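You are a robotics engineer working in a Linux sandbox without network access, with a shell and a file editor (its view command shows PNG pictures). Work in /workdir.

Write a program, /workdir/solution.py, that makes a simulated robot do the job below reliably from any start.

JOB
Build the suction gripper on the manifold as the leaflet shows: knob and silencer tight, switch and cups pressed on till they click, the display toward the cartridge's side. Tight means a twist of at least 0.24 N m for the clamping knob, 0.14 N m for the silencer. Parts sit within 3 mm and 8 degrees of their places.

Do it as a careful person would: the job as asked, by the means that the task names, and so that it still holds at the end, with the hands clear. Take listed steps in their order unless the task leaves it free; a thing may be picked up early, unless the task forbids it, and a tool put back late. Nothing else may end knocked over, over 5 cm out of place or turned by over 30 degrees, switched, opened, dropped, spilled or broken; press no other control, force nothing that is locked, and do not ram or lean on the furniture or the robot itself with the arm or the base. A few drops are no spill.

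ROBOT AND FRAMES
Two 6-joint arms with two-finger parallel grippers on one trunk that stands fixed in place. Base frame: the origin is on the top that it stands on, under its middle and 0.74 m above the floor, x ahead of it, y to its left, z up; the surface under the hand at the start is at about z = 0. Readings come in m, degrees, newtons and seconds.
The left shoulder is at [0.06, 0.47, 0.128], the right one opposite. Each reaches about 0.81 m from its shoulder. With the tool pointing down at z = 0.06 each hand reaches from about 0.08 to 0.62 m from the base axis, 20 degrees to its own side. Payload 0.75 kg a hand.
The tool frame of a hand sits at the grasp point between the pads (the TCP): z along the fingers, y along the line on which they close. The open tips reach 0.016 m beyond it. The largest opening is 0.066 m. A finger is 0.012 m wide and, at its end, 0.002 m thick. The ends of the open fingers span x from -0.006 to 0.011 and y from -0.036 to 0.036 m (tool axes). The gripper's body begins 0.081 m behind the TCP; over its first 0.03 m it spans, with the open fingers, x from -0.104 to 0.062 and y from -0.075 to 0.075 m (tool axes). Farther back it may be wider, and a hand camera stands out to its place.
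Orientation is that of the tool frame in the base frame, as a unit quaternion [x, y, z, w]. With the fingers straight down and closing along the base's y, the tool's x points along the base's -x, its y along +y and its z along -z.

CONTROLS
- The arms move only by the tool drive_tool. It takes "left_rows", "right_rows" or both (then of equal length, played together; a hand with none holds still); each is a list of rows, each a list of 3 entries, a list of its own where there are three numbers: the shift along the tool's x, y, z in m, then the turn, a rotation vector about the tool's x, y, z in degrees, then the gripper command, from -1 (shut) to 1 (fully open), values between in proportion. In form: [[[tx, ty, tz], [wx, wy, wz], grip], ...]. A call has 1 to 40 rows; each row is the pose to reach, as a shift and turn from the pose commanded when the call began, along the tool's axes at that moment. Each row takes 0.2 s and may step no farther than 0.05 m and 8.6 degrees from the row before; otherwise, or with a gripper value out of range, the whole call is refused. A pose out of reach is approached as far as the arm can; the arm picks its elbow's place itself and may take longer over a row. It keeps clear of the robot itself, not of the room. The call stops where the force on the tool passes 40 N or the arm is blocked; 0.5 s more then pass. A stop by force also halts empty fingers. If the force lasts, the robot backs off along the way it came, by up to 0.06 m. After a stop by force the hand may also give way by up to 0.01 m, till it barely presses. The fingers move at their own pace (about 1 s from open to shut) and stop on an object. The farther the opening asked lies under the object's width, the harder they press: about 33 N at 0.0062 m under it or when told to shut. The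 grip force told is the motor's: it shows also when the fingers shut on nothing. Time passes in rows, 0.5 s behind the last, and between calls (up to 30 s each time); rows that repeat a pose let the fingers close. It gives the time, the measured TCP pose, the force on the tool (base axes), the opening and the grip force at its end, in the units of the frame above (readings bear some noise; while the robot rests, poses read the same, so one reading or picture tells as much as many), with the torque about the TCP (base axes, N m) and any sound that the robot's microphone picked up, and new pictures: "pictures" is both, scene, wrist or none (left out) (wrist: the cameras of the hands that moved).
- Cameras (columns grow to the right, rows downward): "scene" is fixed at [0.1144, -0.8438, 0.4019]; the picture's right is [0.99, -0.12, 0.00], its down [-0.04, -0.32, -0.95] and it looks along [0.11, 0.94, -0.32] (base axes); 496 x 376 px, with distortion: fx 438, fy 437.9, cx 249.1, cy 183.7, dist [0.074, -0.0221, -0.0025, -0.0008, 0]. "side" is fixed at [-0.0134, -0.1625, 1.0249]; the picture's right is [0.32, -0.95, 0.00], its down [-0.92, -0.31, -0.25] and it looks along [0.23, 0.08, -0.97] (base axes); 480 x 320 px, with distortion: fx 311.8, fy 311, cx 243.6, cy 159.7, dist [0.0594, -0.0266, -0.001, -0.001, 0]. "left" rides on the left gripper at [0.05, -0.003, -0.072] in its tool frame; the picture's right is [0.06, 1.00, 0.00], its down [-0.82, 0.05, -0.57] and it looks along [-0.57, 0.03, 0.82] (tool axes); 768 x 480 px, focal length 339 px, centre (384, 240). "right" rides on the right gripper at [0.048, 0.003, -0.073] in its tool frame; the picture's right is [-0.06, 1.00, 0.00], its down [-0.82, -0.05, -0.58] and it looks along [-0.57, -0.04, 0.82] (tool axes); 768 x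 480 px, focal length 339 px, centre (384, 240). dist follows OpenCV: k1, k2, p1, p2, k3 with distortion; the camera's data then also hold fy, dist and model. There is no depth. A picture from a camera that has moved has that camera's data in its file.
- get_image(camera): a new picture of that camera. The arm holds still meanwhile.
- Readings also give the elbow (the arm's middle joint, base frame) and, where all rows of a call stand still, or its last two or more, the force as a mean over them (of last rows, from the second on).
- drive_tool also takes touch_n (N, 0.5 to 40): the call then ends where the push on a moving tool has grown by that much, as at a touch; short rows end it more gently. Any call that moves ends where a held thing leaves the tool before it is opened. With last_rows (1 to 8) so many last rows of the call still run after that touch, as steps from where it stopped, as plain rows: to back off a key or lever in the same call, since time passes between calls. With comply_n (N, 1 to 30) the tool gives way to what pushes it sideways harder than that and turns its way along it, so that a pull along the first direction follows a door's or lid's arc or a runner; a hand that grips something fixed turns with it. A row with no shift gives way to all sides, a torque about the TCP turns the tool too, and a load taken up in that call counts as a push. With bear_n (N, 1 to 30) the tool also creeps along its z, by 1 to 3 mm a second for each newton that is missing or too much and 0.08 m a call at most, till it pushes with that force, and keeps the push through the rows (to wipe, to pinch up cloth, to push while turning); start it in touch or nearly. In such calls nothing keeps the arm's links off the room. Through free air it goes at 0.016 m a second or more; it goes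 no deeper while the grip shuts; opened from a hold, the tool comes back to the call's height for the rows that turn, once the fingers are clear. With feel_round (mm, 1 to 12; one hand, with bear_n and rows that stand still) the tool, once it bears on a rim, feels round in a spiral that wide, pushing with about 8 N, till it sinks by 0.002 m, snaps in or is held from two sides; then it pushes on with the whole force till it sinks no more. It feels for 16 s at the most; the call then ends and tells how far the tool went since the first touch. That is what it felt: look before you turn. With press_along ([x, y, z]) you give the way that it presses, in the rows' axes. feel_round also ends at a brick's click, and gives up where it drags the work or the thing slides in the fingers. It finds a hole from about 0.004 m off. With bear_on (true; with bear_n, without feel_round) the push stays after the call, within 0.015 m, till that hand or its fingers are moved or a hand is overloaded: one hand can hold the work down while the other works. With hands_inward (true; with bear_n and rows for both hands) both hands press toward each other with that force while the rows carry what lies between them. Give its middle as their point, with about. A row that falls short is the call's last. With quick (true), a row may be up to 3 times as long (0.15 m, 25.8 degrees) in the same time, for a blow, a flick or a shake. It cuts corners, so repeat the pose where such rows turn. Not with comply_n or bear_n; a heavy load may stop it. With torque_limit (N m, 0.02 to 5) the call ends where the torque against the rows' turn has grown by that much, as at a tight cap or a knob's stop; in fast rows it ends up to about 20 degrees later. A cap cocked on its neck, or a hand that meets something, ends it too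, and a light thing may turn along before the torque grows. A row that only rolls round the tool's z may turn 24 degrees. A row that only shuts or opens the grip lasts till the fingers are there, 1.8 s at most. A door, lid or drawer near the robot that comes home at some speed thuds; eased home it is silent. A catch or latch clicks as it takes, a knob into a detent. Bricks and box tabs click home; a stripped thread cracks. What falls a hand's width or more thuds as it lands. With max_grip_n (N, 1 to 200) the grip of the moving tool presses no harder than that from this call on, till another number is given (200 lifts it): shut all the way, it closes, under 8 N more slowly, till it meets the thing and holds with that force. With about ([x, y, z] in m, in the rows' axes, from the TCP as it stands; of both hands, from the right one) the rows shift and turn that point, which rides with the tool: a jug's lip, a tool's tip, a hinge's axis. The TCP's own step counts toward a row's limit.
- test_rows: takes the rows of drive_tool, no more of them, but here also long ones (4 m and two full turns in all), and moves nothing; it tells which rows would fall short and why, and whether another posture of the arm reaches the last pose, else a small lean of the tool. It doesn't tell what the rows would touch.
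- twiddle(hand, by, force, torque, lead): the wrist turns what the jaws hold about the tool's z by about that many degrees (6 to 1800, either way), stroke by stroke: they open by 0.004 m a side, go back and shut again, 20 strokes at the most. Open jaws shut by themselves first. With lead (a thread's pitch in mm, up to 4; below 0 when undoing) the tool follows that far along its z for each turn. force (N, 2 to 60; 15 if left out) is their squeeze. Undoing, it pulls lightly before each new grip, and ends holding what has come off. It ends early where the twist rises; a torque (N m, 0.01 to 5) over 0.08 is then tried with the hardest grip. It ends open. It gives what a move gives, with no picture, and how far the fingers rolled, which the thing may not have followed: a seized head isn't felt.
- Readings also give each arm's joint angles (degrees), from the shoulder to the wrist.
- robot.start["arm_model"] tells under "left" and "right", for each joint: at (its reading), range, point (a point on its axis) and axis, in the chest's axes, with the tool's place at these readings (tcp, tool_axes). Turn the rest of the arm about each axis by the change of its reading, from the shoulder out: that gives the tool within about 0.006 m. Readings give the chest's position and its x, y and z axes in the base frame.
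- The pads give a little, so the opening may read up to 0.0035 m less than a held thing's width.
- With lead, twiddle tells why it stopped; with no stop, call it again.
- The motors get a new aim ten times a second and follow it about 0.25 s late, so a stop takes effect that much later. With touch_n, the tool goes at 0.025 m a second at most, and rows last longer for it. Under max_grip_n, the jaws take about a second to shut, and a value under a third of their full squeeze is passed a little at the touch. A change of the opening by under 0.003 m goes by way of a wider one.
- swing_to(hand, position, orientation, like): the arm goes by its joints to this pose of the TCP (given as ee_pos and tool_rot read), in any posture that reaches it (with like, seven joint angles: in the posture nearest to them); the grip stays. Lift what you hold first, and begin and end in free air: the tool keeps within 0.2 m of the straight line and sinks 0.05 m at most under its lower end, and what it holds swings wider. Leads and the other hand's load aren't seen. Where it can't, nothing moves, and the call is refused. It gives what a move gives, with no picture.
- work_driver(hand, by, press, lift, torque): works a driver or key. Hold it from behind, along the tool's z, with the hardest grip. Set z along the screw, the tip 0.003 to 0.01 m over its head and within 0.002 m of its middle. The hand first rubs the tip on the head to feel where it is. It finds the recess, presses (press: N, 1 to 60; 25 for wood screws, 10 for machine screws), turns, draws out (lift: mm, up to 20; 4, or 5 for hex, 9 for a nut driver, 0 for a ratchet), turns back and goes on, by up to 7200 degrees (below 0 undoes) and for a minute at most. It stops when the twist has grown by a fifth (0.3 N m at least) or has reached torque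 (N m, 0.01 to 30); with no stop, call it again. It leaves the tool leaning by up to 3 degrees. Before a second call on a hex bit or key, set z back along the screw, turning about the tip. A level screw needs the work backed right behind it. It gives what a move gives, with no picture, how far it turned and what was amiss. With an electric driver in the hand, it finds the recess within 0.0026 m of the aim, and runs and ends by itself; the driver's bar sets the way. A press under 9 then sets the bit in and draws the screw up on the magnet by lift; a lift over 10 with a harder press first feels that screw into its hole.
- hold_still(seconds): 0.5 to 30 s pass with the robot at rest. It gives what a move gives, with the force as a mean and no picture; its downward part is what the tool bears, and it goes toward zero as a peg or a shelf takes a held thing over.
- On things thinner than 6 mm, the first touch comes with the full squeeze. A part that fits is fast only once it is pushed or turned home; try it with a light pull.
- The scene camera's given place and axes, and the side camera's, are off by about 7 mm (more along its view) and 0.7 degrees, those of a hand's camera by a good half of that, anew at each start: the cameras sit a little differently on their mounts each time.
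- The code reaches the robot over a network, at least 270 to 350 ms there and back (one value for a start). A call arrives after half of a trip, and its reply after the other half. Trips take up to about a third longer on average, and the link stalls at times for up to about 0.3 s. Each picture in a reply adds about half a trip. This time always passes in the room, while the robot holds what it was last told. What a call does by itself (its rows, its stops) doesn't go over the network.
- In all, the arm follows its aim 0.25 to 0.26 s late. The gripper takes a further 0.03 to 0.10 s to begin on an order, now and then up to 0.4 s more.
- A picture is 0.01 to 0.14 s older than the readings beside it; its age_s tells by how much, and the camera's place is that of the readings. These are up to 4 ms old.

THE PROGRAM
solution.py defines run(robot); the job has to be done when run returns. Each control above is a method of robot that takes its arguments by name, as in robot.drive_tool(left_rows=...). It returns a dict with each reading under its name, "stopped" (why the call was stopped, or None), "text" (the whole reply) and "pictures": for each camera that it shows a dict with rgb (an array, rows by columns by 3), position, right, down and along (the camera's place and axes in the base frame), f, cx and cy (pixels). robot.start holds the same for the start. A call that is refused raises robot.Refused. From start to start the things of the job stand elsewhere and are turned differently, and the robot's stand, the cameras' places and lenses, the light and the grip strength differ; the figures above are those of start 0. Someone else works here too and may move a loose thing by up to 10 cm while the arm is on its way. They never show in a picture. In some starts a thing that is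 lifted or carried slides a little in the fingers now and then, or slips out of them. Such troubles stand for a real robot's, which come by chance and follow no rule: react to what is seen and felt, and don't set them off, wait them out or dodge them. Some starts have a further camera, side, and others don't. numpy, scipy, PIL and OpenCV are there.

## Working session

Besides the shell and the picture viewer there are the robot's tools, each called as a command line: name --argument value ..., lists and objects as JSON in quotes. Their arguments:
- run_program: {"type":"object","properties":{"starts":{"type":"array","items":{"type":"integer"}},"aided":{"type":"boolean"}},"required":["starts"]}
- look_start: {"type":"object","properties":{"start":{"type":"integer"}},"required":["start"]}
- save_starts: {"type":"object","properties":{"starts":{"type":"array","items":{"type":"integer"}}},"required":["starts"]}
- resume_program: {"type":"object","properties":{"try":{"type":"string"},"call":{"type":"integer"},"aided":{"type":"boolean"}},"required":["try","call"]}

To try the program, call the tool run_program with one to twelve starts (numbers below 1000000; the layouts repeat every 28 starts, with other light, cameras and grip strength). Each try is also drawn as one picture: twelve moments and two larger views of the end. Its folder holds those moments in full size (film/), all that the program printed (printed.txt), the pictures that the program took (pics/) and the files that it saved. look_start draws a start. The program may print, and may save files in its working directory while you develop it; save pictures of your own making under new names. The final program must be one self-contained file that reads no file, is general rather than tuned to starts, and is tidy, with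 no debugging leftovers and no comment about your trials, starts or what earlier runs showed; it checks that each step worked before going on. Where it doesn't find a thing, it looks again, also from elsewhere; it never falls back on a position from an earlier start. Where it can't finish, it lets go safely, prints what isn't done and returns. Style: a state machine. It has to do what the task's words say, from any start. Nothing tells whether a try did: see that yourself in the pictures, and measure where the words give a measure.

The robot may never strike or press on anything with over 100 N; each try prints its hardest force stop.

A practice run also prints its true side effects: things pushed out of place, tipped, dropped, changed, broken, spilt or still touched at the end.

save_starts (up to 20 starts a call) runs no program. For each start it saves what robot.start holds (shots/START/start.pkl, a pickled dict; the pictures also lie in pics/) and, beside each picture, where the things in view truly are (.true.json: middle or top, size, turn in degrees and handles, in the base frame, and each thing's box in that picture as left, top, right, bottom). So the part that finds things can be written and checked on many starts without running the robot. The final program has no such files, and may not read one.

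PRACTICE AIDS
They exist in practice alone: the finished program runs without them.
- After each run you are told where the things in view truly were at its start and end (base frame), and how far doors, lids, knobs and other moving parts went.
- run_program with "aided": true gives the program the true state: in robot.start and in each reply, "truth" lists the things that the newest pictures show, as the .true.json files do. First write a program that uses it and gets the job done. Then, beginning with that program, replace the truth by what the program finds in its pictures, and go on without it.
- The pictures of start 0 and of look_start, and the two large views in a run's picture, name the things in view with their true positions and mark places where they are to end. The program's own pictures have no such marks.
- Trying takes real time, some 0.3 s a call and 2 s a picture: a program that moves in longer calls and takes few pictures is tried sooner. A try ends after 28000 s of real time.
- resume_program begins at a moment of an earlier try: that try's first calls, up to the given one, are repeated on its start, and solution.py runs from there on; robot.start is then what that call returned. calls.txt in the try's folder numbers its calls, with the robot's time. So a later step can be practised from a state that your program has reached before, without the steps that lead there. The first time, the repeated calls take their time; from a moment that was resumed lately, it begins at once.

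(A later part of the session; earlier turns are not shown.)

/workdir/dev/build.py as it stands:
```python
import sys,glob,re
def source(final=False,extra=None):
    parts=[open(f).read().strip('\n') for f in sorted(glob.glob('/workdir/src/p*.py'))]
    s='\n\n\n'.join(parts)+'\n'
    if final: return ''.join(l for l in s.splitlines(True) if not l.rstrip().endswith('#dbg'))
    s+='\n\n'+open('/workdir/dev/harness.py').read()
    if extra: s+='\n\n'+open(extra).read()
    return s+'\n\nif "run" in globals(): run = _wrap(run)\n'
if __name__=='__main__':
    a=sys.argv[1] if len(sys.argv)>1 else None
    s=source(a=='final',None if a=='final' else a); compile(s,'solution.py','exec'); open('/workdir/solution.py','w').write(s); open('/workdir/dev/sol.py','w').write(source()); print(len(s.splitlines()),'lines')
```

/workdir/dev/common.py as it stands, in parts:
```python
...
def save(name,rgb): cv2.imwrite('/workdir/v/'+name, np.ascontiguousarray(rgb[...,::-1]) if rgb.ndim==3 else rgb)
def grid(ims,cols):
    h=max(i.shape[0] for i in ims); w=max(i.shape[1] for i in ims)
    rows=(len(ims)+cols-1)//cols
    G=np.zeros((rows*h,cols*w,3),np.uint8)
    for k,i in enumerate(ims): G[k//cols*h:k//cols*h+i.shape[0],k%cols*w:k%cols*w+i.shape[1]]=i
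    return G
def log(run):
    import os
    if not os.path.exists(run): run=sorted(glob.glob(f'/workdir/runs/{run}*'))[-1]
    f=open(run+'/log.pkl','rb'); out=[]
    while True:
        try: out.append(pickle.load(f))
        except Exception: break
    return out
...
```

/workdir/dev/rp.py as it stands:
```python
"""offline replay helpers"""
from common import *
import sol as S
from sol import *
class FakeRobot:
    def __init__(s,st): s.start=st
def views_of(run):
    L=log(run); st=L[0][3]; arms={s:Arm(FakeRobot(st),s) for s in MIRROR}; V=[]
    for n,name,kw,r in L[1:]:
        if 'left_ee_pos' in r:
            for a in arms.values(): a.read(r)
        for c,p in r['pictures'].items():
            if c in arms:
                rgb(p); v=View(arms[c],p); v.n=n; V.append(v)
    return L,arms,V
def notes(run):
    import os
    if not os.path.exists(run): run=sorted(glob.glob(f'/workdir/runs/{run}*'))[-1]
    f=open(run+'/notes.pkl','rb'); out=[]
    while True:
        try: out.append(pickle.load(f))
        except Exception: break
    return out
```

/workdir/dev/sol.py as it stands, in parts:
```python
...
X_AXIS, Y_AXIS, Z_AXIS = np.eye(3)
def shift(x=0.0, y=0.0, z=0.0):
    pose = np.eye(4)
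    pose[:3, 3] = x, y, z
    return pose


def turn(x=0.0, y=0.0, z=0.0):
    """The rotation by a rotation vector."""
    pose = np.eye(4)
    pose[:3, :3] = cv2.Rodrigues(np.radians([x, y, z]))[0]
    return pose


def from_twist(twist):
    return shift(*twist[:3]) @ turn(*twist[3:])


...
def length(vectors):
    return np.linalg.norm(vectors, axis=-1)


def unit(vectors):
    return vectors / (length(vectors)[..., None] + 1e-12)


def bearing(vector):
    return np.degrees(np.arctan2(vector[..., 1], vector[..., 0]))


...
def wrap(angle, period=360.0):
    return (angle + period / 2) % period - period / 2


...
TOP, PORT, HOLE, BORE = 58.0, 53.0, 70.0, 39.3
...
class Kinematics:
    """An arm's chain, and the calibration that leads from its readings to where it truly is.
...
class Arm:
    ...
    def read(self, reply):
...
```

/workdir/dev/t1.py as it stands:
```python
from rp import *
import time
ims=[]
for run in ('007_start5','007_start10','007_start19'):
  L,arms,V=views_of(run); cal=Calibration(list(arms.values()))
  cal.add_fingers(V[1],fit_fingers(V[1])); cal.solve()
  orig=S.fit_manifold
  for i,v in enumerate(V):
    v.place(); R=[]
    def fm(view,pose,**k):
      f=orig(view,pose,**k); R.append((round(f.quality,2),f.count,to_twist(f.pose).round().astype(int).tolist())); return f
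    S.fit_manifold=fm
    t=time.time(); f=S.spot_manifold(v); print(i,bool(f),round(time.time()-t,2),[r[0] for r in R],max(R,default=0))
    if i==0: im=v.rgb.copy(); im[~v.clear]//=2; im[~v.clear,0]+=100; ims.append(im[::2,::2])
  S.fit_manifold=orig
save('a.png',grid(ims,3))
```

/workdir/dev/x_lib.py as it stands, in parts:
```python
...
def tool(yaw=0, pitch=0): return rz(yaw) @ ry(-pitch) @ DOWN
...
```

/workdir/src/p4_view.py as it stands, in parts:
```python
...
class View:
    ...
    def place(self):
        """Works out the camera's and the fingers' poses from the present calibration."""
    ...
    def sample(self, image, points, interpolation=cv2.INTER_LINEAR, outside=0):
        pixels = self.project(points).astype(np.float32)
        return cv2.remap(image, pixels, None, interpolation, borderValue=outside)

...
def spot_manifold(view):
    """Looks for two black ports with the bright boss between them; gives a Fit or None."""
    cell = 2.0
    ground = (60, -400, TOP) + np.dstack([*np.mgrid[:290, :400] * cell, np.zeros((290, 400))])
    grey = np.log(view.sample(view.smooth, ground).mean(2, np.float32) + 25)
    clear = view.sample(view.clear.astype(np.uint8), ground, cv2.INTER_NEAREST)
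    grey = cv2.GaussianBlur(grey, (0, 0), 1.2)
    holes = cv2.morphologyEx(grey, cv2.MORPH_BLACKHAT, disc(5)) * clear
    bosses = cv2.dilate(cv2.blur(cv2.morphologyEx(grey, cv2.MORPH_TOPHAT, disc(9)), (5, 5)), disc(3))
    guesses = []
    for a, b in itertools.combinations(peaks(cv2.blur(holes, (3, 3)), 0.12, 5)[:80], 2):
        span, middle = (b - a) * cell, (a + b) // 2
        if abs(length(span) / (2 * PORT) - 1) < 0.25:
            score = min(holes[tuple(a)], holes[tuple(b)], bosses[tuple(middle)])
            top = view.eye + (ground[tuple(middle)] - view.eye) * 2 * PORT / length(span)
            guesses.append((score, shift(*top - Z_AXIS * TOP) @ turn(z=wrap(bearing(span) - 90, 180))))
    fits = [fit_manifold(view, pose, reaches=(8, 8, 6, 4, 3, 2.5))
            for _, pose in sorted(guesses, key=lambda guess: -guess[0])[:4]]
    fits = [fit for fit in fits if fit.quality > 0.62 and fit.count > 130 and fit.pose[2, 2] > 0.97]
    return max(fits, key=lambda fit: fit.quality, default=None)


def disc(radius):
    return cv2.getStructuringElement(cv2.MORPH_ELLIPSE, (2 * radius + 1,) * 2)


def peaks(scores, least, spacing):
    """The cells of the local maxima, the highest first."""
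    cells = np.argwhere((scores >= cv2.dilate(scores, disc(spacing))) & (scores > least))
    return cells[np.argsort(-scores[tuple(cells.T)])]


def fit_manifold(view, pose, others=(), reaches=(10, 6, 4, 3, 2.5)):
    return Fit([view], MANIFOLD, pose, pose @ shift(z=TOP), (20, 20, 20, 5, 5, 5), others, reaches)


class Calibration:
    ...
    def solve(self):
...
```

```bash
cd /workdir && python3 - <<'EOF'
import re
p='src/p4_view.py'; s=open(p).read()
a=s.index('    holes = cv2.morph'); b=s.index('    fits = [fit_manifold(view, pose, reaches=(8')
s=s[:a]+'''    holes = cv2.morphologyEx(grey, cv2.MORPH_BLACKHAT, disc(5)) * clear
    brightest = cv2.dilate(cv2.blur(grey, (3, 3)), disc(4))
    plain = np.array(list(itertools.product((-58, -38, -24, 24, 38, 58), (-20, 20)))) / (2 * PORT)
    guesses = []
    for a, b in itertools.combinations(peaks(cv2.blur(holes, (3, 3)), 0.12, 4)[:200], 2):
        span, middle = b - a, (a + b) // 2
        scale = 2 * PORT / cell / np.hypot(*span)
        if 0.8 < scale < 1.25:
            cells = (middle + plain @ [span, (-span[1], span[0])]).astype(int)
            face = grey[tuple(np.clip(cells, 0, np.array(grey.shape) - 1).T)]
            level = np.median(face)
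            contrast = min(level - max(grey[tuple(a)], grey[tuple(b)]),
                           brightest[tuple(middle)] - level)
            top = view.eye + (ground[tuple(middle)] - view.eye) * scale
            guesses.append((contrast / (np.median(np.abs(face - level)) + 0.05),
                            shift(*top - Z_AXIS * TOP) @ turn(z=wrap(bearing(span) - 90, 180))))
'''+s[b:]
open(p,'w').write(s)
EOF
cd dev && python3 build.py && python3 t1.py
```

```text
800 lines
0 True 0.12 [0.79, 0.27, 0.2, 0.15] (0.79, 265, [438, 2, -5, 1, -2, 0])
1 False 0.11 [0.17, 0.16, 0.21, 0.19] (0.21, 256, [629, 199, -67, -7, -13, 20])
2 False 0.09 [0.21, 0.26, 0.1, 0.11] (0.26, 220, [390, 310, -39, 0, 3, -83])
3 False 0.13 [0.16, 0.4, 0.16, 0.28] (0.4, 260, [494, 156, 32, -4, 11, -7])
4 False 0.12 [0.16, 0.19, 0.38, 0.2] (0.38, 201, [474, -333, -47, -4, 0, 86])
5 False 0.13 [0.1, 0.12, 0.09, 0.27] (0.27, 261, [178, -291, -36, 0, -2, -79])
6 False 0.12 [0.3, 0.27, 0.27, 0.18] (0.3, 208, [405, -242, -10, -1, -2, 86])
7 True 0.21 [0.89, 0.47, 0.24, 0.25] (0.89, 264, [438, 2, -1, 1, -2, -1])
0 False 0.2 [0.27, 0.34, 0.22, 0.29] (0.34, 264, [630, -161, -65, -4, 4, -18])
1 False 0.09 [0.18, 0.17, 0.14, 0.16] (0.18, 178, [464, 150, -3, 0, 4, 2])
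2 False 0.09 [0.11, 0.17, 0.18, 0.18] (0.18, 243, [619, 245, -36, -6, 4, -54])
3 False 0.18 [0.17, 0.51, 0.34, 0.34] (0.51, 265, [602, 2, 1, -4, -14, -7])
4 True 0.15 [0.96, 0.29, 0.37, 0.34] (0.96, 242, [300, -53, 11, 0, -4, 1])
5 False 0.13 [0.17, 0.22, 0.19, 0.37] (0.37, 135, [303, -390, -45, -1, 0, 42])
6 False 0.18 [0.3, 0.18, 0.3, 0.22] (0.3, 230, [269, -12, 47, 6, 2, -4])
7 True 0.26 [0.88, 0.48, 0.45, 0.41] (0.88, 188, [296, -43, -10, 2, -3, 0])
0 True 0.18 [0.93, 0.24, 0.35, 0.23] (0.93, 266, [380, 49, -4, 0, 1, 3])
1 False 0.24 [0.39, 0.26, 0.18, 0.37] (0.39, 250, [617, 235, -38, 4, 0, -49])
2 False 0.19 [0.21, 0.22, 0.17, 0.23] (0.23, 130, [407, 234, 22, -1, -6, 12])
3 False 0.15 [0.3, 0.35, 0.24, 0.33] (0.35, 257, [515, 37, -74, 12, 5, -75])
4 False 0.11 [0.19, 0.4, 0.24, 0.18] (0.4, 208, [343, -233, -63, -8, 4, 80])
5 False 0.11 [0.25, 0.2, 0.2, 0.25] (0.25, 262, [147, -246, -16, -3, 9, -52])
6 False 0.12 [0.18, 0.2, 0.23, 0.3] (0.3, 140, [398, 74, 28, 3, -8, 91])
7 True 0.14 [0.99, 0.31, 0.37, 0.37] (0.99, 264, [384, 55, -2, 0, 1, 3])
```

```bash
cd /workdir/dev && python3 build.py e4.py
```

```text
849 lines
```

run_program --starts '[19,5,10,2,16,18]' --aided true

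```text
start 19: the program ran to its end; ended at 242 s after 127 calls; force stops 0; side effects: none; picture: runs/008_start19/film.png
truly, at the start (base frame, m): ejector cartridge middle [0.217, 0.275, 0.024], turned -53.0 degrees; cross plate middle [0.4, 0.257, 0.006], turned -74.0 degrees; spring plunger middle [0.448, -0.342, 0.025], turned -180.0 degrees; spring plunger middle [0.286, -0.03, 0.025], turned 138.0 degrees; spring plunger middle [0.412, -0.273, 0.008], turned -89.0 degrees; spring plunger middle [0.524, 0.046, 0.008], turned 34.0 degrees; clamping knob middle [0.344, -0.05, 0.014], turned 157.0 degrees; silencer middle [0.467, 0.12, 0.012], turned 104.0 degrees; vacuum switch middle [0.28, 0.42, 0.022], turned 137.0 degrees; suction cup middle [0.449, -0.013, 0.013], turned 104.0 degrees; suction cup middle [0.27, 0.058, 0.013], turned 129.0 degrees; suction cup middle [0.252, -0.194, 0.013], turned -168.0 degrees; suction cup middle [0.199, -0.257, 0.013], turned 155.0 degrees; plunger holder middle [0.355, -0.197, 0.008], turned -95.0 degrees; fittings holder middle [0.231, 0.285, 0.012], turned -89.0 degrees; leaflet middle [0.639, 0.12, 0.133], turned -89.0 degrees
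truly, at the end (base frame, m): ejector cartridge middle [0.217, 0.275, 0.024], turned -53.0 degrees; cross plate middle [0.4, 0.257, 0.006], turned -74.0 degrees; spring plunger middle [0.448, -0.342, 0.025], turned -180.0 degrees; spring plunger middle [0.286, -0.03, 0.025], turned 138.0 degrees; spring plunger middle [0.412, -0.273, 0.008], turned -89.0 degrees; spring plunger middle [0.524, 0.046, 0.008], turned 34.0 degrees; clamping knob middle [0.344, -0.05, 0.014], turned 157.0 degrees; silencer middle [0.467, 0.12, 0.012], turned 104.0 degrees; vacuum switch middle [0.28, 0.42, 0.022], turned 137.0 degrees; suction cup middle [0.449, -0.013, 0.013], turned 104.0 degrees; suction cup middle [0.27, 0.058, 0.013], turned 129.0 degrees; suction cup middle [0.252, -0.194, 0.013], turned -168.0 degrees; suction cup middle [0.199, -0.257, 0.013], turned 155.0 degrees; fittings holder middle [0.231, 0.285, 0.012], turned -89.0 degrees; plunger holder middle [0.355, -0.197, 0.008], turned -95.0 degrees; leaflet middle [0.639, 0.12, 0.133], turned -89.0 degrees

start 5: the program ran to its end; ended at 246 s after 127 calls; force stops 0; side effects: none; picture: runs/008_start5/film.png
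truly, at the start (base frame, m): ejector cartridge middle [0.338, 0.304, 0.01], turned 152.0 degrees; cross plate middle [0.435, 0.274, 0.006], turned 100.0 degrees; spring plunger middle [0.094, -0.225, 0.025], turned -163.0 degrees; spring plunger middle [0.362, -0.007, 0.025], turned -27.0 degrees; spring plunger middle [0.472, -0.398, 0.025], turned 78.0 degrees; spring plunger middle [0.327, -0.171, 0.025], turned 93.0 degrees; clamping knob middle [0.254, 0.037, 0.014], turned -8.0 degrees; silencer middle [0.258, -0.022, 0.033], turned 38.0 degrees; vacuum switch middle [0.194, 0.126, 0.012], turned 81.0 degrees; suction cup middle [0.496, -0.295, 0.013], turned -158.0 degrees; suction cup middle [0.148, -0.011, 0.013], turned 171.0 degrees; suction cup middle [0.118, -0.287, 0.013], turned -29.0 degrees; suction cup middle [0.22, -0.263, 0.013], turned 76.0 degrees; plunger holder middle [0.39, -0.24, 0.008], turned -90.0 degrees; fittings holder middle [0.253, 0.246, 0.012], turned -101.0 degrees; leaflet middle [0.696, 0.068, 0.133], turned -87.0 degrees
truly, at the end (base frame, m): ejector cartridge middle [0.338, 0.304, 0.01], turned 152.0 degrees; cross plate middle [0.435, 0.274, 0.006], turned 100.0 degrees; spring plunger middle [0.094, -0.225, 0.025], turned -163.0 degrees; spring plunger middle [0.362, -0.007, 0.025], turned -27.0 degrees; spring plunger middle [0.472, -0.398, 0.025], turned 78.0 degrees; spring plunger middle [0.327, -0.171, 0.025], turned 93.0 degrees; clamping knob middle [0.254, 0.037, 0.014], turned -8.0 degrees; silencer middle [0.258, -0.022, 0.033], turned 38.0 degrees; vacuum switch middle [0.194, 0.126, 0.012], turned 81.0 degrees; suction cup middle [0.496, -0.295, 0.013], turned -158.0 degrees; suction cup middle [0.148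, -0.011, 0.013], turned 171.0 degrees; suction cup middle [0.118, -0.287, 0.013], turned -29.0 degrees; suction cup middle [0.22, -0.263, 0.013], turned 76.0 degrees; plunger holder middle [0.39, -0.24, 0.008], turned -90.0 degrees; fittings holder middle [0.253, 0.246, 0.012], turned -101.0 degrees

start 10: the program ran to its end; ended at 244 s after 127 calls; force stops 0; side effects: none; picture: runs/008_start10/film.png
truly, at the start (base frame, m): ejector cartridge middle [0.239, 0.274, 0.01], turned -79.0 degrees; cross plate middle [0.315, 0.18, 0.006], turned -64.0 degrees; spring plunger middle [0.316, -0.266, 0.025], turned -87.0 degrees; spring plunger middle [0.336, -0.096, 0.025], turned 146.0 degrees; spring plunger middle [0.14, -0.045, 0.025], turned -50.0 degrees; spring plunger middle [0.3, 0.043, 0.025], turned -144.0 degrees; clamping knob middle [0.132, -0.211, 0.014], turned 82.0 degrees; silencer middle [-0.043, 0.205, 0.033], turned -45.0 degrees; vacuum switch middle [0.256, 0.071, 0.014], turned -14.0 degrees; suction cup middle [0.387, -0.163, 0.013], turned 145.0 degrees; suction cup middle [0.189, -0.05, 0.013], turned 176.0 degrees; suction cup middle [0.317, -0.412, 0.013], turned 90.0 degrees; suction cup middle [0.199, -0.133, 0.013], turned 108.0 degrees; plunger holder middle [0.24, -0.29, 0.008], turned -90.0 degrees; leaflet middle [0.545, -0.043, 0.133], turned -89.0 degrees; fittings holder middle [0.14, 0.185, 0.012], turned -90.0 degrees
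truly, at the end (base frame, m): ejector cartridge middle [0.239, 0.274, 0.01], turned -79.0 degrees; cross plate middle [0.315, 0.18, 0.006], turned -64.0 degrees; spring plunger middle [0.316, -0.266, 0.025], turned -87.0 degrees; spring plunger middle [0.336, -0.096, 0.025], turned 146.0 degrees; spring plunger middle [0.14, -0.045, 0.025], turned -50.0 degrees; spring plunger middle [0.3, 0.043, 0.025], turned -144.0 degrees; clamping knob middle [0.132, -0.211, 0.014], turned 82.0 degrees; silencer middle [-0.043, 0.205, 0.033], turned -45.0 degrees; vacuum switch middle [0.256, 0.071, 0.014], turned -14.0 degrees; suction cup middle [0.387, -0.163, 0.013], turned 145.0 degrees; suction cup middle [0.189, -0.05, 0.013], turned 176.0 degrees; suction cup middle [0.317, -0.412, 0.013], turned 90.0 degrees; suction cup middle [0.199, -0.133, 0.013], turned 108.0 degrees; plunger holder middle [0.24, -0.29, 0.008], turned -90.0 degrees; fittings holder middle [0.14, 0.185, 0.012], turned -90.0 degrees

start 2: the program ran to its end; ended at 93 s after 50 calls; force stops 0; side effects: none; picture: runs/008_start2/film.png
truly, at the start (base frame, m): ejector cartridge middle [0.246, 0.332, 0.017], turned 81.0 degrees; cross plate middle [0.46, 0.344, 0.006], turned 78.0 degrees; spring plunger middle [0.251, 0.086, 0.025], turned 67.0 degrees; spring plunger middle [0.144, 0.202, 0.025], turned -128.0 degrees; spring plunger middle [0.107, -0.303, 0.025], turned -46.0 degrees; spring plunger middle [0.424, -0.119, 0.025], turned -152.0 degrees; clamping knob middle [0.089, 0.101, 0.014], turned -176.0 degrees; silencer middle [0.282, 0.485, 0.033], turned -41.0 degrees; vacuum switch middle [0.114, 0.026, 0.022], turned -95.0 degrees; suction cup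 middle [0.422, 0.21, 0.013], turned -17.0 degrees; suction cup middle [0.245, -0.286, 0.013], turned -131.0 degrees; suction cup middle [0.193, 0.044, 0.013], turned 49.0 degrees; suction cup middle [0.221, -0.161, 0.013], turned -59.0 degrees; fittings holder middle [0.177, 0.325, 0.012], turned -77.0 degrees; plunger holder middle [0.29, -0.14, 0.008], turned -90.0 degrees
truly, at the end (base frame, m): ejector cartridge middle [0.246, 0.332, 0.017], turned 81.0 degrees; cross plate middle [0.46, 0.344, 0.006], turned 78.0 degrees; spring plunger middle [0.251, 0.086, 0.025], turned 67.0 degrees; spring plunger middle [0.144, 0.202, 0.025], turned -128.0 degrees; spring plunger middle [0.107, -0.303, 0.025], turned -46.0 degrees; spring plunger middle [0.424, -0.119, 0.025], turned -152.0 degrees; clamping knob middle [0.089, 0.101, 0.014], turned -176.0 degrees; silencer middle [0.282, 0.485, 0.033], turned -41.0 degrees; vacuum switch middle [0.114, 0.026, 0.022], turned -95.0 degrees; suction cup middle [0.422, 0.21, 0.013], turned -17.0 degrees; suction cup middle [0.245, -0.286, 0.013], turned -131.0 degrees; suction cup middle [0.193, 0.044, 0.013], turned 49.0 degrees; suction cup middle [0.221, -0.161, 0.013], turned -59.0 degrees; fittings holder middle [0.177, 0.325, 0.012], turned -77.0 degrees; plunger holder middle [0.29, -0.14, 0.008], turned -90.0 degrees
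^^^^^
  File "solution.py", line 841, in run
    go(arm, p)
    ~~^^^^^^^^
  File "solution.py", line 805, in go
    arm.follow(arm.kinematics.sweep(arm.pose, pose, 1), pace)
    ~~~~~~~~~~^^^^^^^^^^^^^^^^^^^^^^^^^^^^^^^^^^^^^^^^^^^^^^^
  File "solution.py", line 756, in follow
    raise Setback(f"the {self.side} arm was held up on its way")
<run_path>.Setback: the left arm was held up on its way

start 16: the program ran to its end; ended at 237 s after 127 calls; force stops 0; side effects: none; picture: runs/008_start16/film.png
truly, at the start (base frame, m): ejector cartridge middle [0.244, 0.251, 0.01], turned -144.0 degrees; cross plate middle [0.45, 0.185, 0.006], turned 87.0 degrees; spring plunger middle [0.267, -0.391, 0.025], turned 90.0 degrees; spring plunger middle [0.153, -0.125, 0.025], turned -48.0 degrees; spring plunger middle [0.538, 0.001, 0.025], turned -159.0 degrees; spring plunger middle [0.223, -0.148, 0.025], turned -75.0 degrees; clamping knob middle [0.168, -0.241, 0.014], turned 74.0 degrees; silencer middle [0.204, -0.004, 0.033], turned 137.0 degrees; vacuum switch middle [0.249, -0.062, 0.022], turned -109.0 degrees; suction cup middle [0.517, -0.151, 0.013], turned 104.0 degrees; suction cup middle [0.225, -0.347, 0.013], turned 102.0 degrees; suction cup middle [0.381, -0.492, 0.013], turned 84.0 degrees; suction cup middle [0.302, -0.2, 0.013], turned 102.0 degrees; fittings holder middle [0.29, 0.135, 0.012], turned -90.0 degrees; plunger holder middle [0.39, -0.34, 0.008], turned -90.0 degrees
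truly, at the end (base frame, m): ejector cartridge middle [0.244, 0.251, 0.01], turned -144.0 degrees; cross plate middle [0.45, 0.185, 0.006], turned 87.0 degrees; spring plunger middle [0.267, -0.391, 0.025], turned 90.0 degrees; spring plunger middle [0.153, -0.125, 0.025], turned -48.0 degrees; spring plunger middle [0.538, 0.001, 0.025], turned -159.0 degrees; spring plunger middle [0.223, -0.148, 0.025], turned -75.0 degrees; clamping knob middle [0.168, -0.241, 0.014], turned 74.0 degrees; silencer middle [0.204, -0.004, 0.033], turned 137.0 degrees; vacuum switch middle [0.249, -0.062, 0.022], turned -109.0 degrees; suction cup middle [0.517, -0.151, 0.013], turned 104.0 degrees; suction cup middle [0.225, -0.347, 0.013], turned 102.0 degrees; suction cup middle [0.381, -0.492, 0.013], turned 84.0 degrees; suction cup middle [0.302, -0.2, 0.013], turned 102.0 degrees; plunger holder middle [0.39, -0.34, 0.008], turned -90.0 degrees; fittings holder middle [0.29, 0.135, 0.012], turned -90.0 degrees

start 18: the program ran to its end; ended at 228 s after 121 calls; force stops 0; side effects: none; picture: runs/008_start18/film.png
truly, at the start (base frame, m): ejector cartridge middle [0.339, 0.352, 0.015], turned -103.0 degrees; cross plate middle [0.382, 0.402, 0.006], turned 91.0 degrees; spring plunger middle [0.259, -0.065, 0.025], turned -109.0 degrees; spring plunger middle [0.461, 0.014, 0.025], turned -24.0 degrees; spring plunger middle [0.397, -0.102, 0.025], turned -8.0 degrees; spring plunger middle [0.332, 0.043, 0.025], turned 167.0 degrees; clamping knob middle [0.454, 0.15, 0.014], turned -102.0 degrees; silencer middle [0.126, 0.227, 0.033], turned -144.0 degrees; vacuum switch middle [0.403, 0.249, 0.022], turned 159.0 degrees; suction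 cup middle [0.23, 0.261, 0.013], turned 140.0 degrees; suction cup middle [0.127, -0.116, 0.013], turned -145.0 degrees; suction cup middle [0.223, -0.305, 0.013], turned 130.0 degrees; suction cup middle [0.222, -0.015, 0.013], turned 5.0 degrees; plunger holder middle [0.34, -0.09, 0.008], turned -90.0 degrees; fittings holder middle [0.24, 0.385, 0.012], turned -90.0 degrees; leaflet middle [0.608, 0.228, 0.133], turned -95.0 degrees
truly, at the end (base frame, m): ejector cartridge middle [0.339, 0.352, 0.015], turned -103.0 degrees; cross plate middle [0.382, 0.402, 0.006], turned 91.0 degrees; spring plunger middle [0.259, -0.065, 0.025], turned -109.0 degrees; spring plunger middle [0.461, 0.014, 0.025], turned -24.0 degrees; spring plunger middle [0.397, -0.102, 0.025], turned -8.0 degrees; spring plunger middle [0.332, 0.043, 0.025], turned 167.0 degrees; clamping knob middle [0.454, 0.15, 0.014], turned -102.0 degrees; silencer middle [0.126, 0.227, 0.033], turned -144.0 degrees; vacuum switch middle [0.403, 0.249, 0.022], turned 159.0 degrees; suction cup middle [0.23, 0.261, 0.013], turned 140.0 degrees; suction cup middle [0.127, -0.116, 0.013], turned -145.0 degrees; suction cup middle [0.223, -0.305, 0.013], turned 130.0 degrees; suction cup middle [0.222, -0.015, 0.013], turned 5.0 degrees; fittings holder middle [0.24, 0.385, 0.012], turned -90.0 degrees; leaflet middle [0.608, 0.228, 0.133], turned -95.0 degrees; plunger holder middle [0.34, -0.09, 0.008], turned -90.0 degrees
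```

```bash
cd /workdir && for d in runs/008*; do echo $d; grep -v "spot None" $d/dbg.txt | cut -c1-170 | grep -v "calib " | tail -12; done
```

```text
runs/008_start10
[19 32s] spot (0.97, 242, array([300.38, -52.82,  10.35,   0.04,  -3.69,   0.67]))
[19 32s] spot (0.89, 189, array([295.37, -42.78,  -9.82,   2.22,  -2.86,   0.41]))
[19 32s] [264.56 -55.    -1.1 ] [ 0.   -0.85  0.25  3.29  0.88 -1.54  0.07  0.07  0.5   0.35  0.83  2.94  7.54 -0.1  -0.    0.17]
[35 65s] [267.31 -55.59  -0.93] [-0.   -0.34 -0.29  3.1   1.37 -1.21  0.    0.03  0.34  0.18  1.23  2.94  7.78 -0.1  -0.13  0.15]
[85 158s] [0.99, 1.0, 1.0, 0.99, 0.99, 0.96, 0.98, 0.99]
[85 158s] spot (0.77, 164, array([288.37, -58.29,  -0.66,  -3.26,  -1.08,  -3.57]))
[85 158s] spot (0.82, 195, array([283.03, -66.01,  -0.26,  -2.2 ,  -0.29,  -4.11]))
[85 158s] spot (0.82, 213, array([292.95, -60.82,  -7.75,  -1.84,   0.03,  -3.66]))
[85 158s] [279.11 -50.54   0.35] [ 0.   -1.31  0.85  1.07 -1.2  -3.93  0.11  0.08  0.5   0.35 -0.43  0.66 -1.36 -0.46 -0.04 -0.17]
[101 192s] [279.25 -50.47   0.37] [-0.2  -1.02  0.7   1.18 -1.07 -4.25  0.08  0.06  0.48  0.24 -0.43  0.42 -1.61 -0.46 -0.02 -0.15]
[127 244s] [np.float64(2.5), np.float64(2.2), np.float64(2.2), np.float64(3.6), np.float64(2.8), np.float64(1.3), np.float64(3.1), np.float64(2.3), np.float64(1.7), np.fl
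[127 244s] real 213.17 cpu 8.73
runs/008_start16
[19 31s] spot (0.97, 265, array([ 439.53, -100.76,   -3.15,    1.66,   -3.51,   -1.01]))
[19 31s] [ 411.41 -110.49   -1.1 ] [-0.   -0.55 -0.    3.7   1.45  0.08  0.04  0.06  0.5   0.35  0.39  3.56  8.23  0.16 -0.18 -0.19]
[35 63s] [ 416.78 -108.04   -0.66] [-0.   -0.08 -0.26  3.03  1.67  0.63 -0.01 -0.02  0.09 -0.02  1.18  3.21  8.63  0.27 -0.53 -0.29]
[85 154s] [0.29, 1.0, 1.0, 1.0, 1.0, 1.0, 1.0, 0.99]
[85 154s] spot (0.9, 267, array([ 428.59, -101.5 ,   -4.98,    0.19,    0.96,   -1.35]))
[85 154s] spot (0.92, 161, array([433.54, -95.18,  -3.55,   0.9 ,   0.74,  -1.34]))
[85 154s] spot (0.96, 213, array([ 436.03, -101.06,   -2.9 ,    0.64,    0.35,   -1.27]))
[85 154s] spot (0.93, 241, array([ 429.86, -103.9 ,   -4.35,    0.2 ,    0.79,   -1.52]))
[85 154s] [428.68 -99.72   0.46] [ 0.59 -0.21 -0.33 -0.81  0.39 -1.07  0.04  0.05  0.49  0.35 -1.67 -5.69 -6.53  0.53  0.09  0.38]
[101 187s] [429.   -98.95   0.45] [ 0.52  0.12 -0.61 -0.71  0.5  -1.19  0.03  0.04  0.44  0.21 -1.69 -5.73 -6.67  0.55  0.08  0.37]
[127 237s] [np.float64(4.1), np.float64(1.0), np.float64(2.7), np.float64(2.2), np.float64(3.1), np.float64(2.4), np.float64(2.9), np.float64(4.1), np.float64(3.2), np.fl
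[127 237s] real 213.61 cpu 8.54
runs/008_start18
[19 32s] spot (0.93, 210, array([366.16, 161.46, -12.47,   2.26,   1.85,  -1.81]))
[19 32s] spot (0.97, 236, array([377.22, 165.16,  -5.22,   3.38,   1.13,  -1.52]))
[19 32s] [382.87 150.28  -0.09] [ 0.   -0.79  0.55  1.09 -2.46  1.69  0.05  0.07  0.5   0.35 -0.04  0.22  7.22 -0.06  0.25 -0.11]
[35 64s] [384.7  147.82  -0.53] [-0.   -0.26  0.16  0.97 -2.71  1.26  0.03  0.07  0.18  0.32 -0.03 -0.03  6.87  0.01  0.26 -0.09]
[85 155s] [1.0, 1.0, 1.0, 1.0, 0.98, 1.0, 0.99, 1.0]
[85 155s] spot (0.93, 265, array([330.86, 152.16, -23.57,   0.38,   6.03,   0.86]))
[85 155s] spot (0.95, 249, array([344.57, 156.66, -16.78,   1.06,   5.83,   1.55]))
[85 155s] spot (0.89, 204, array([345.76, 162.51,  13.96,   3.22,   5.26,   1.06]))
[85 155s] [383.83 146.11  -0.66] [ 1.42  0.58 -0.33 -5.72 -0.08  2.69 -0.03  0.06  0.5   0.35  3.06  0.48  2.74 -0.15 -0.26 -0.07]
[101 187s] [384.37 144.86  -0.45] [ 1.42  0.87 -0.72 -5.81  0.46  2.74 -0.03  0.02  0.26  0.17  2.88  0.28  2.97 -0.18 -0.2  -0.07]
[121 228s] [np.float64(2.1), np.float64(1.5), np.float64(4.1), np.float64(1.6), np.float64(1.5), np.float64(2.6), np.float64(5.4), np.float64(3.1), np.float64(2.5), np.fl
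[121 228s] real 193.44 cpu 8.28
runs/008_start19
[19 32s] [0.97, 1.0, 1.0, 1.0, 0.99, 1.0, 0.98, 0.98]
[19 32s] spot (0.92, 261, array([379.65,  49.39,  -4.04,   0.05,   1.15,   3.13]))
[19 32s] spot (0.93, 203, array([373.75,  59.75,  -6.71,   0.01,   0.87,   3.  ]))
[19 32s] spot (0.98, 264, array([383.64,  55.19,  -2.34,  -0.02,   1.17,   3.37]))
[19 32s] [380.31  52.38   0.26] [-0.   -0.59  0.24 -0.77  0.12 -2.96  0.05  0.06  0.5   0.35  0.37  4.05 -2.66  0.03  0.09 -0.3 ]
[35 64s] [381.1   52.83   0.34] [-0.   -0.07 -0.3  -0.99  0.4  -2.77  0.01  0.06  0.28  0.19  0.72  3.36 -2.69  0.08 -0.16 -0.37]
[85 158s] [0.99, 1.0, 1.0, 1.0, 0.98, 1.0, 0.94, 1.0]
[85 158s] spot (0.81, 265, array([362.1 ,  65.98,   5.67,   2.1 ,   1.16,   2.02]))
[85 158s] [378.53  50.81  -0.01] [ 0.58  0.33 -0.52 -2.13  1.07  2.55  0.06  0.05  0.5   0.35  0.2   3.13  0.57  0.34 -0.13  0.48]
[101 190s] [376.96  48.97  -0.15] [ 0.57  0.25 -0.2  -2.09  1.27  2.71 -0.01  0.02  0.23  0.12 -0.01  3.23  0.8   0.46  0.02  0.52]
[127 242s] [np.float64(4.3), np.float64(1.4), np.float64(2.0), np.float64(1.6), np.float64(2.2), np.float64(1.4), np.float64(2.8), np.float64(3.7), np.float64(2.3), np.fl
[127 242s] real 211.35 cpu 8.37
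runs/008_start2
         ~~^^^^^^^^^^^
  File "solution.py", line 841, in run
    go(arm, p)
    ~~^^^^^^^^
  File "solution.py", line 805, in go
    arm.follow(arm.kinematics.sweep(arm.pose, pose, 1), pace)
    ~~~~~~~~~~^^^^^^^^^^^^^^^^^^^^^^^^^^^^^^^^^^^^^^^^^^^^^^^
  File "solution.py", line 756, in follow
    raise Setback(f"the {self.side} arm was held up on its way")
<run_path>.Setback: the left arm was held up on its way

[50 93s] real 77.05 cpu 4.01
runs/008_start5
[19 32s] [1.0, 1.0, 0.98, 1.0, 0.98, 0.99, 0.95, 0.98]
[19 32s] spot (0.8, 265, array([438.12,   2.54,  -4.69,   1.41,  -1.77,  -0.28]))
[19 32s] spot (0.89, 264, array([438.38,   1.39,  -1.32,   1.17,  -2.11,  -0.57]))
[19 32s] [420.34  -5.44  -0.81] [ 0.   -0.5   0.11  2.32  0.81 -0.19  0.04  0.06  0.5   0.35 -1.8  -1.81  8.25 -0.17  0.15  0.41]
[35 65s] [420.8   -6.07  -0.77] [ 0.   -0.17 -0.17  2.44  0.91 -0.17  0.02  0.04  0.24  0.23 -1.74 -2.1   8.13 -0.17  0.28  0.49]
[85 157s] [1.0, 1.0, 1.0, 1.0, 1.0, 1.0, 0.98, 0.99]
[85 157s] spot (0.88, 265, array([438.66, -13.77,  -8.19,  -2.93,  -1.03,  -1.03]))
[85 157s] spot (0.97, 264, array([441.25, -15.13,  -6.61,  -2.71,  -1.22,  -0.66]))
[85 157s] [429.27   0.52   0.25] [-0.82 -0.84  0.63  2.67 -0.86 -1.66  0.03  0.08  0.5   0.35 -2.39  0.63 -4.75  0.32 -0.21 -0.04]
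[101 191s] [429.69   1.35   0.23] [-0.82 -0.58  0.49  2.71 -0.79 -1.56  0.02  0.01  0.36  0.12 -2.6   0.8  -4.83  0.49 -0.12 -0.04]
[127 246s] [np.float64(3.5), np.float64(1.2), np.float64(0.9), np.float64(1.0), np.float64(2.1), np.float64(3.5), np.float64(1.6), np.float64(1.0), np.float64(2.4), np.fl
[127 246s] real 211.25 cpu 8.51
```

```bash
cd /workdir && grep ">>" runs/008*/dbg.txt | cut -c1-420; cd dev; cat > t2.py <<'EOF'
from rp import *
L=log('008_start2'); N=notes('008_start2'); print(L[-1][3]['left_joint angles'],L[-2][3]['left_joint angles'],L[-1][3]['text'][:600])
k=Kinematics('left',np.array([60,470,128.]))
d=[n for n in N if n[1]=='drive']; c=d[-2][2]['command']
for r in L[-1][2]['left_rows']: print(k.solve(c@from_twist(np.r_[np.array(r[0])*1000,r[1]])))
EOF
python3 t2.py
```

```text
runs/008_start2/dbg.txt:[50 93s]    >> drive_tool left hand out of reach, approached as far as the arm can: row 11 (row 11: the arm would meet the robot's body; short by 0.004 m and 6.0 degrees)
[-79.5, -41.9, 0.0, 158.7, 38.7, 81.1, -112.7] [37.7, -44.3, 0.0, 153.0, -26.7, 67.5, 81.9] time: 92.7
left_ee_pos: [0.194, 0.5159, 0.1042]
left_tool_rot: [0.168, 0.922, -0.113, 0.329]
left_wrist_force: [0.6, -0.5, 0.2]
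left_wrist_torque: [0.04, 0.06, 0.02]
left_opening: 0.0659
left_finger_force: 0.2
left_joint angles: [-79.5, -41.9, 0.0, 158.7, 38.7, 81.1, -112.7]
left_elbow: [0.031, 0.317, 0.3912]
left hand out of reach, approached as far as the arm can: row 11 (row 11: the arm would meet the robot's body; short by 0.004 m and 6.0 degrees)
right_ee_pos: [0.356, -0.4444, 0.231]
right_tool_rot: [-0.043, 0.999, -0.001, 0.001]
right_wrist_force: [-0.4, -0.5, 0.3]
right_wrist_torque: [0
[ 34.95 -45.84 153.47 -25.37  66.25  74.8 ]
[ 28.05 -48.65 154.24 -21.63  63.8   58.99]
[ 17.41 -52.05 155.2  -15.1   60.8   38.7 ]
[ -3.82 -55.79 156.5    0.15  58.11   7.21]
[-30.16 -55.72 157.57  18.99  62.1  -25.96]
[-50.6  -52.88 158.16  30.25  69.07 -53.97]
[-62.18 -49.64 158.4   34.83  73.91 -73.47]
[-69.93 -46.64 158.51  37.14  77.27 -89.13]
[ -75.83  -43.75  158.51   38.49   79.81 -102.96]
[ -80.55  -41.11  158.37   39.31   81.77 -115.55]
[ -82.6   -39.79  158.22   39.6    82.62 -121.53]
```

```bash
cd /workdir/dev; cat >> rp.py <<'EOF'
def load(run):
    L,arms,V=views_of(run); N=notes(run); tags={n:kw['tag'] for n,k,kw in N if k=='view'}
    c=[kw for n,k,kw in N if k=='cal'][-1]
    for a,x,m in zip(arms.values(),c['cal'],c['mount']): a.kinematics.calibration=x.copy(); a.mount=m
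    for v in V: v.place(); v.tag=tags.get(v.n)
    return L,arms,V,shift(*c['place'][:2])@turn(z=c['place'][2])
def things(L,word,n=0):
    for i in list(range(n,-1,-1)):
        if L[i][3].get('truth'): return [t for t in L[i][3]['truth'] if word in t['name'] and ('holder' in word or 'holder' not in t['name'])]
def upright(v,c,size,px,up=Z_AXIS):
    "virtual camera looking at c with 'up' up; size in mm at c"
    d=unit(c-v.eye); r=unit(np.cross(d,up)); u=np.cross(r,d); g=(np.arange(px)-(px-1)/2)*size/px
    P=c+r*g[None,:,None]-u*g[:,None,None]
    im=v.sample(v.rgb,P,cv2.INTER_CUBIC)
    def proj(X):
        ray=X-v.eye; q=v.eye+ray*(length(c-v.eye)/(ray@d))[...,None]-c
        return np.stack([q@r,-q@u],-1)*px/size+(px-1)/2
    return im,proj
def dots(im,P,col=(255,0,0)):
    for p in P.reshape(-1,2):
        x,y=int(round(p[0])),int(round(p[1]))
        if 0<=x<im.shape[1] and 0<=y<im.shape[0]: im[y,x]=col
def label(im,t): cv2.putText(im,t,(3,13),0,0.42,(255,0,0),1); return im
EOF
cat > t3.py <<'EOF'
from rp import *
import sys
D={}
for s in (5,10,16,18,19):
    L,arms,V,M=load(f'008_start{s}')
    for v in V:
        if v.tag not in ('survey','calib'):
            t=min(things(L,v.tag),key=lambda t:length(np.array(t['centre'])*1000-v.tool[:3,3])); 
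            v.arm=None; D.setdefault(v.tag,[]).append((s,v,t))
pickle.dump(D,open('close.pkl','wb'))
print(D['switch'][0][2])
ims=[]
for name in ('plunger','switch','silencer'):
    for s,v,t in D[name]:
        if s in (5,16,18) : ims.append(label(upright(v,np.array(t['centre'])*1000,75,250)[0],f'{s} {v.n}'))
    ims=ims[:len(ims)//9*9] if 0 else ims
save('a.png',grid([i for k,i in enumerate(ims) if k%3],6))
EOF
python3 t3.py
```

```text
{'name': 'vacuum switch', 'centre': [0.194, 0.126, 0.012], 'size': [0.024, 0.028, 0.043], 'yaw': 81.0, 'tilt': 90, 'foot_top_z': [0.0, 0.024]}
```

View /workdir/v/a.png

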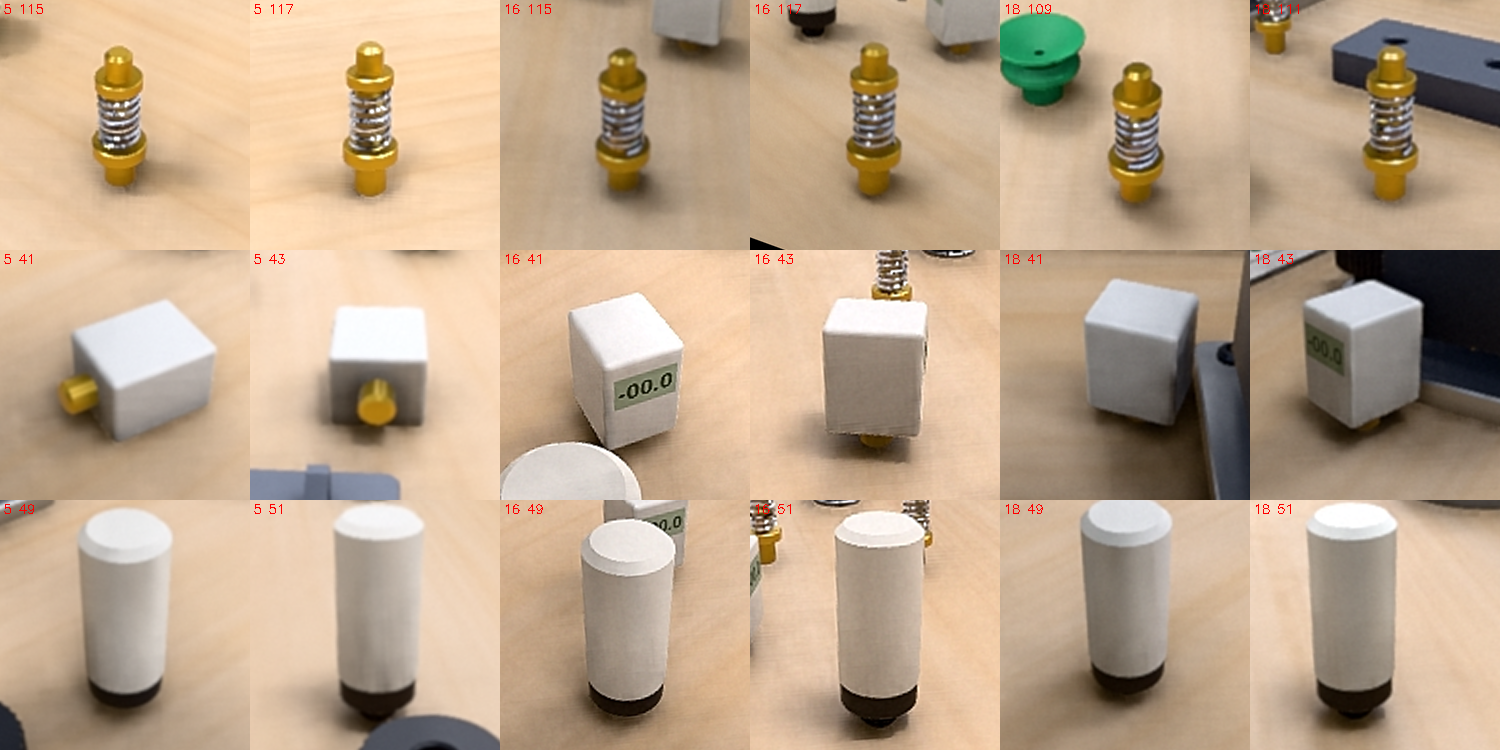

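```bash
cd /workdir/dev; cat > t3.py <<'EOF'
from rp import *
D=pickle.load(open('close.pkl','rb'))
ims=[]
for name,ss,size in (('knob',(5,16),55),('cup',(5,16),55),('cartridge',(5,19),95),('silencer',(19,),80),('plunger',(19,),65)):
    for s,v,t in D[name]:
        if s in ss : ims.append(label(upright(v,np.array(t['centre'])*1000,size,250)[0],f'{s} {v.n}'))
for i in range(6): ims[i]=(255*(ims[i]/255)**.6).astype(np.uint8)
save('a.png',grid(ims,6))
EOF
python3 t3.py
```

```text
(no output)
```

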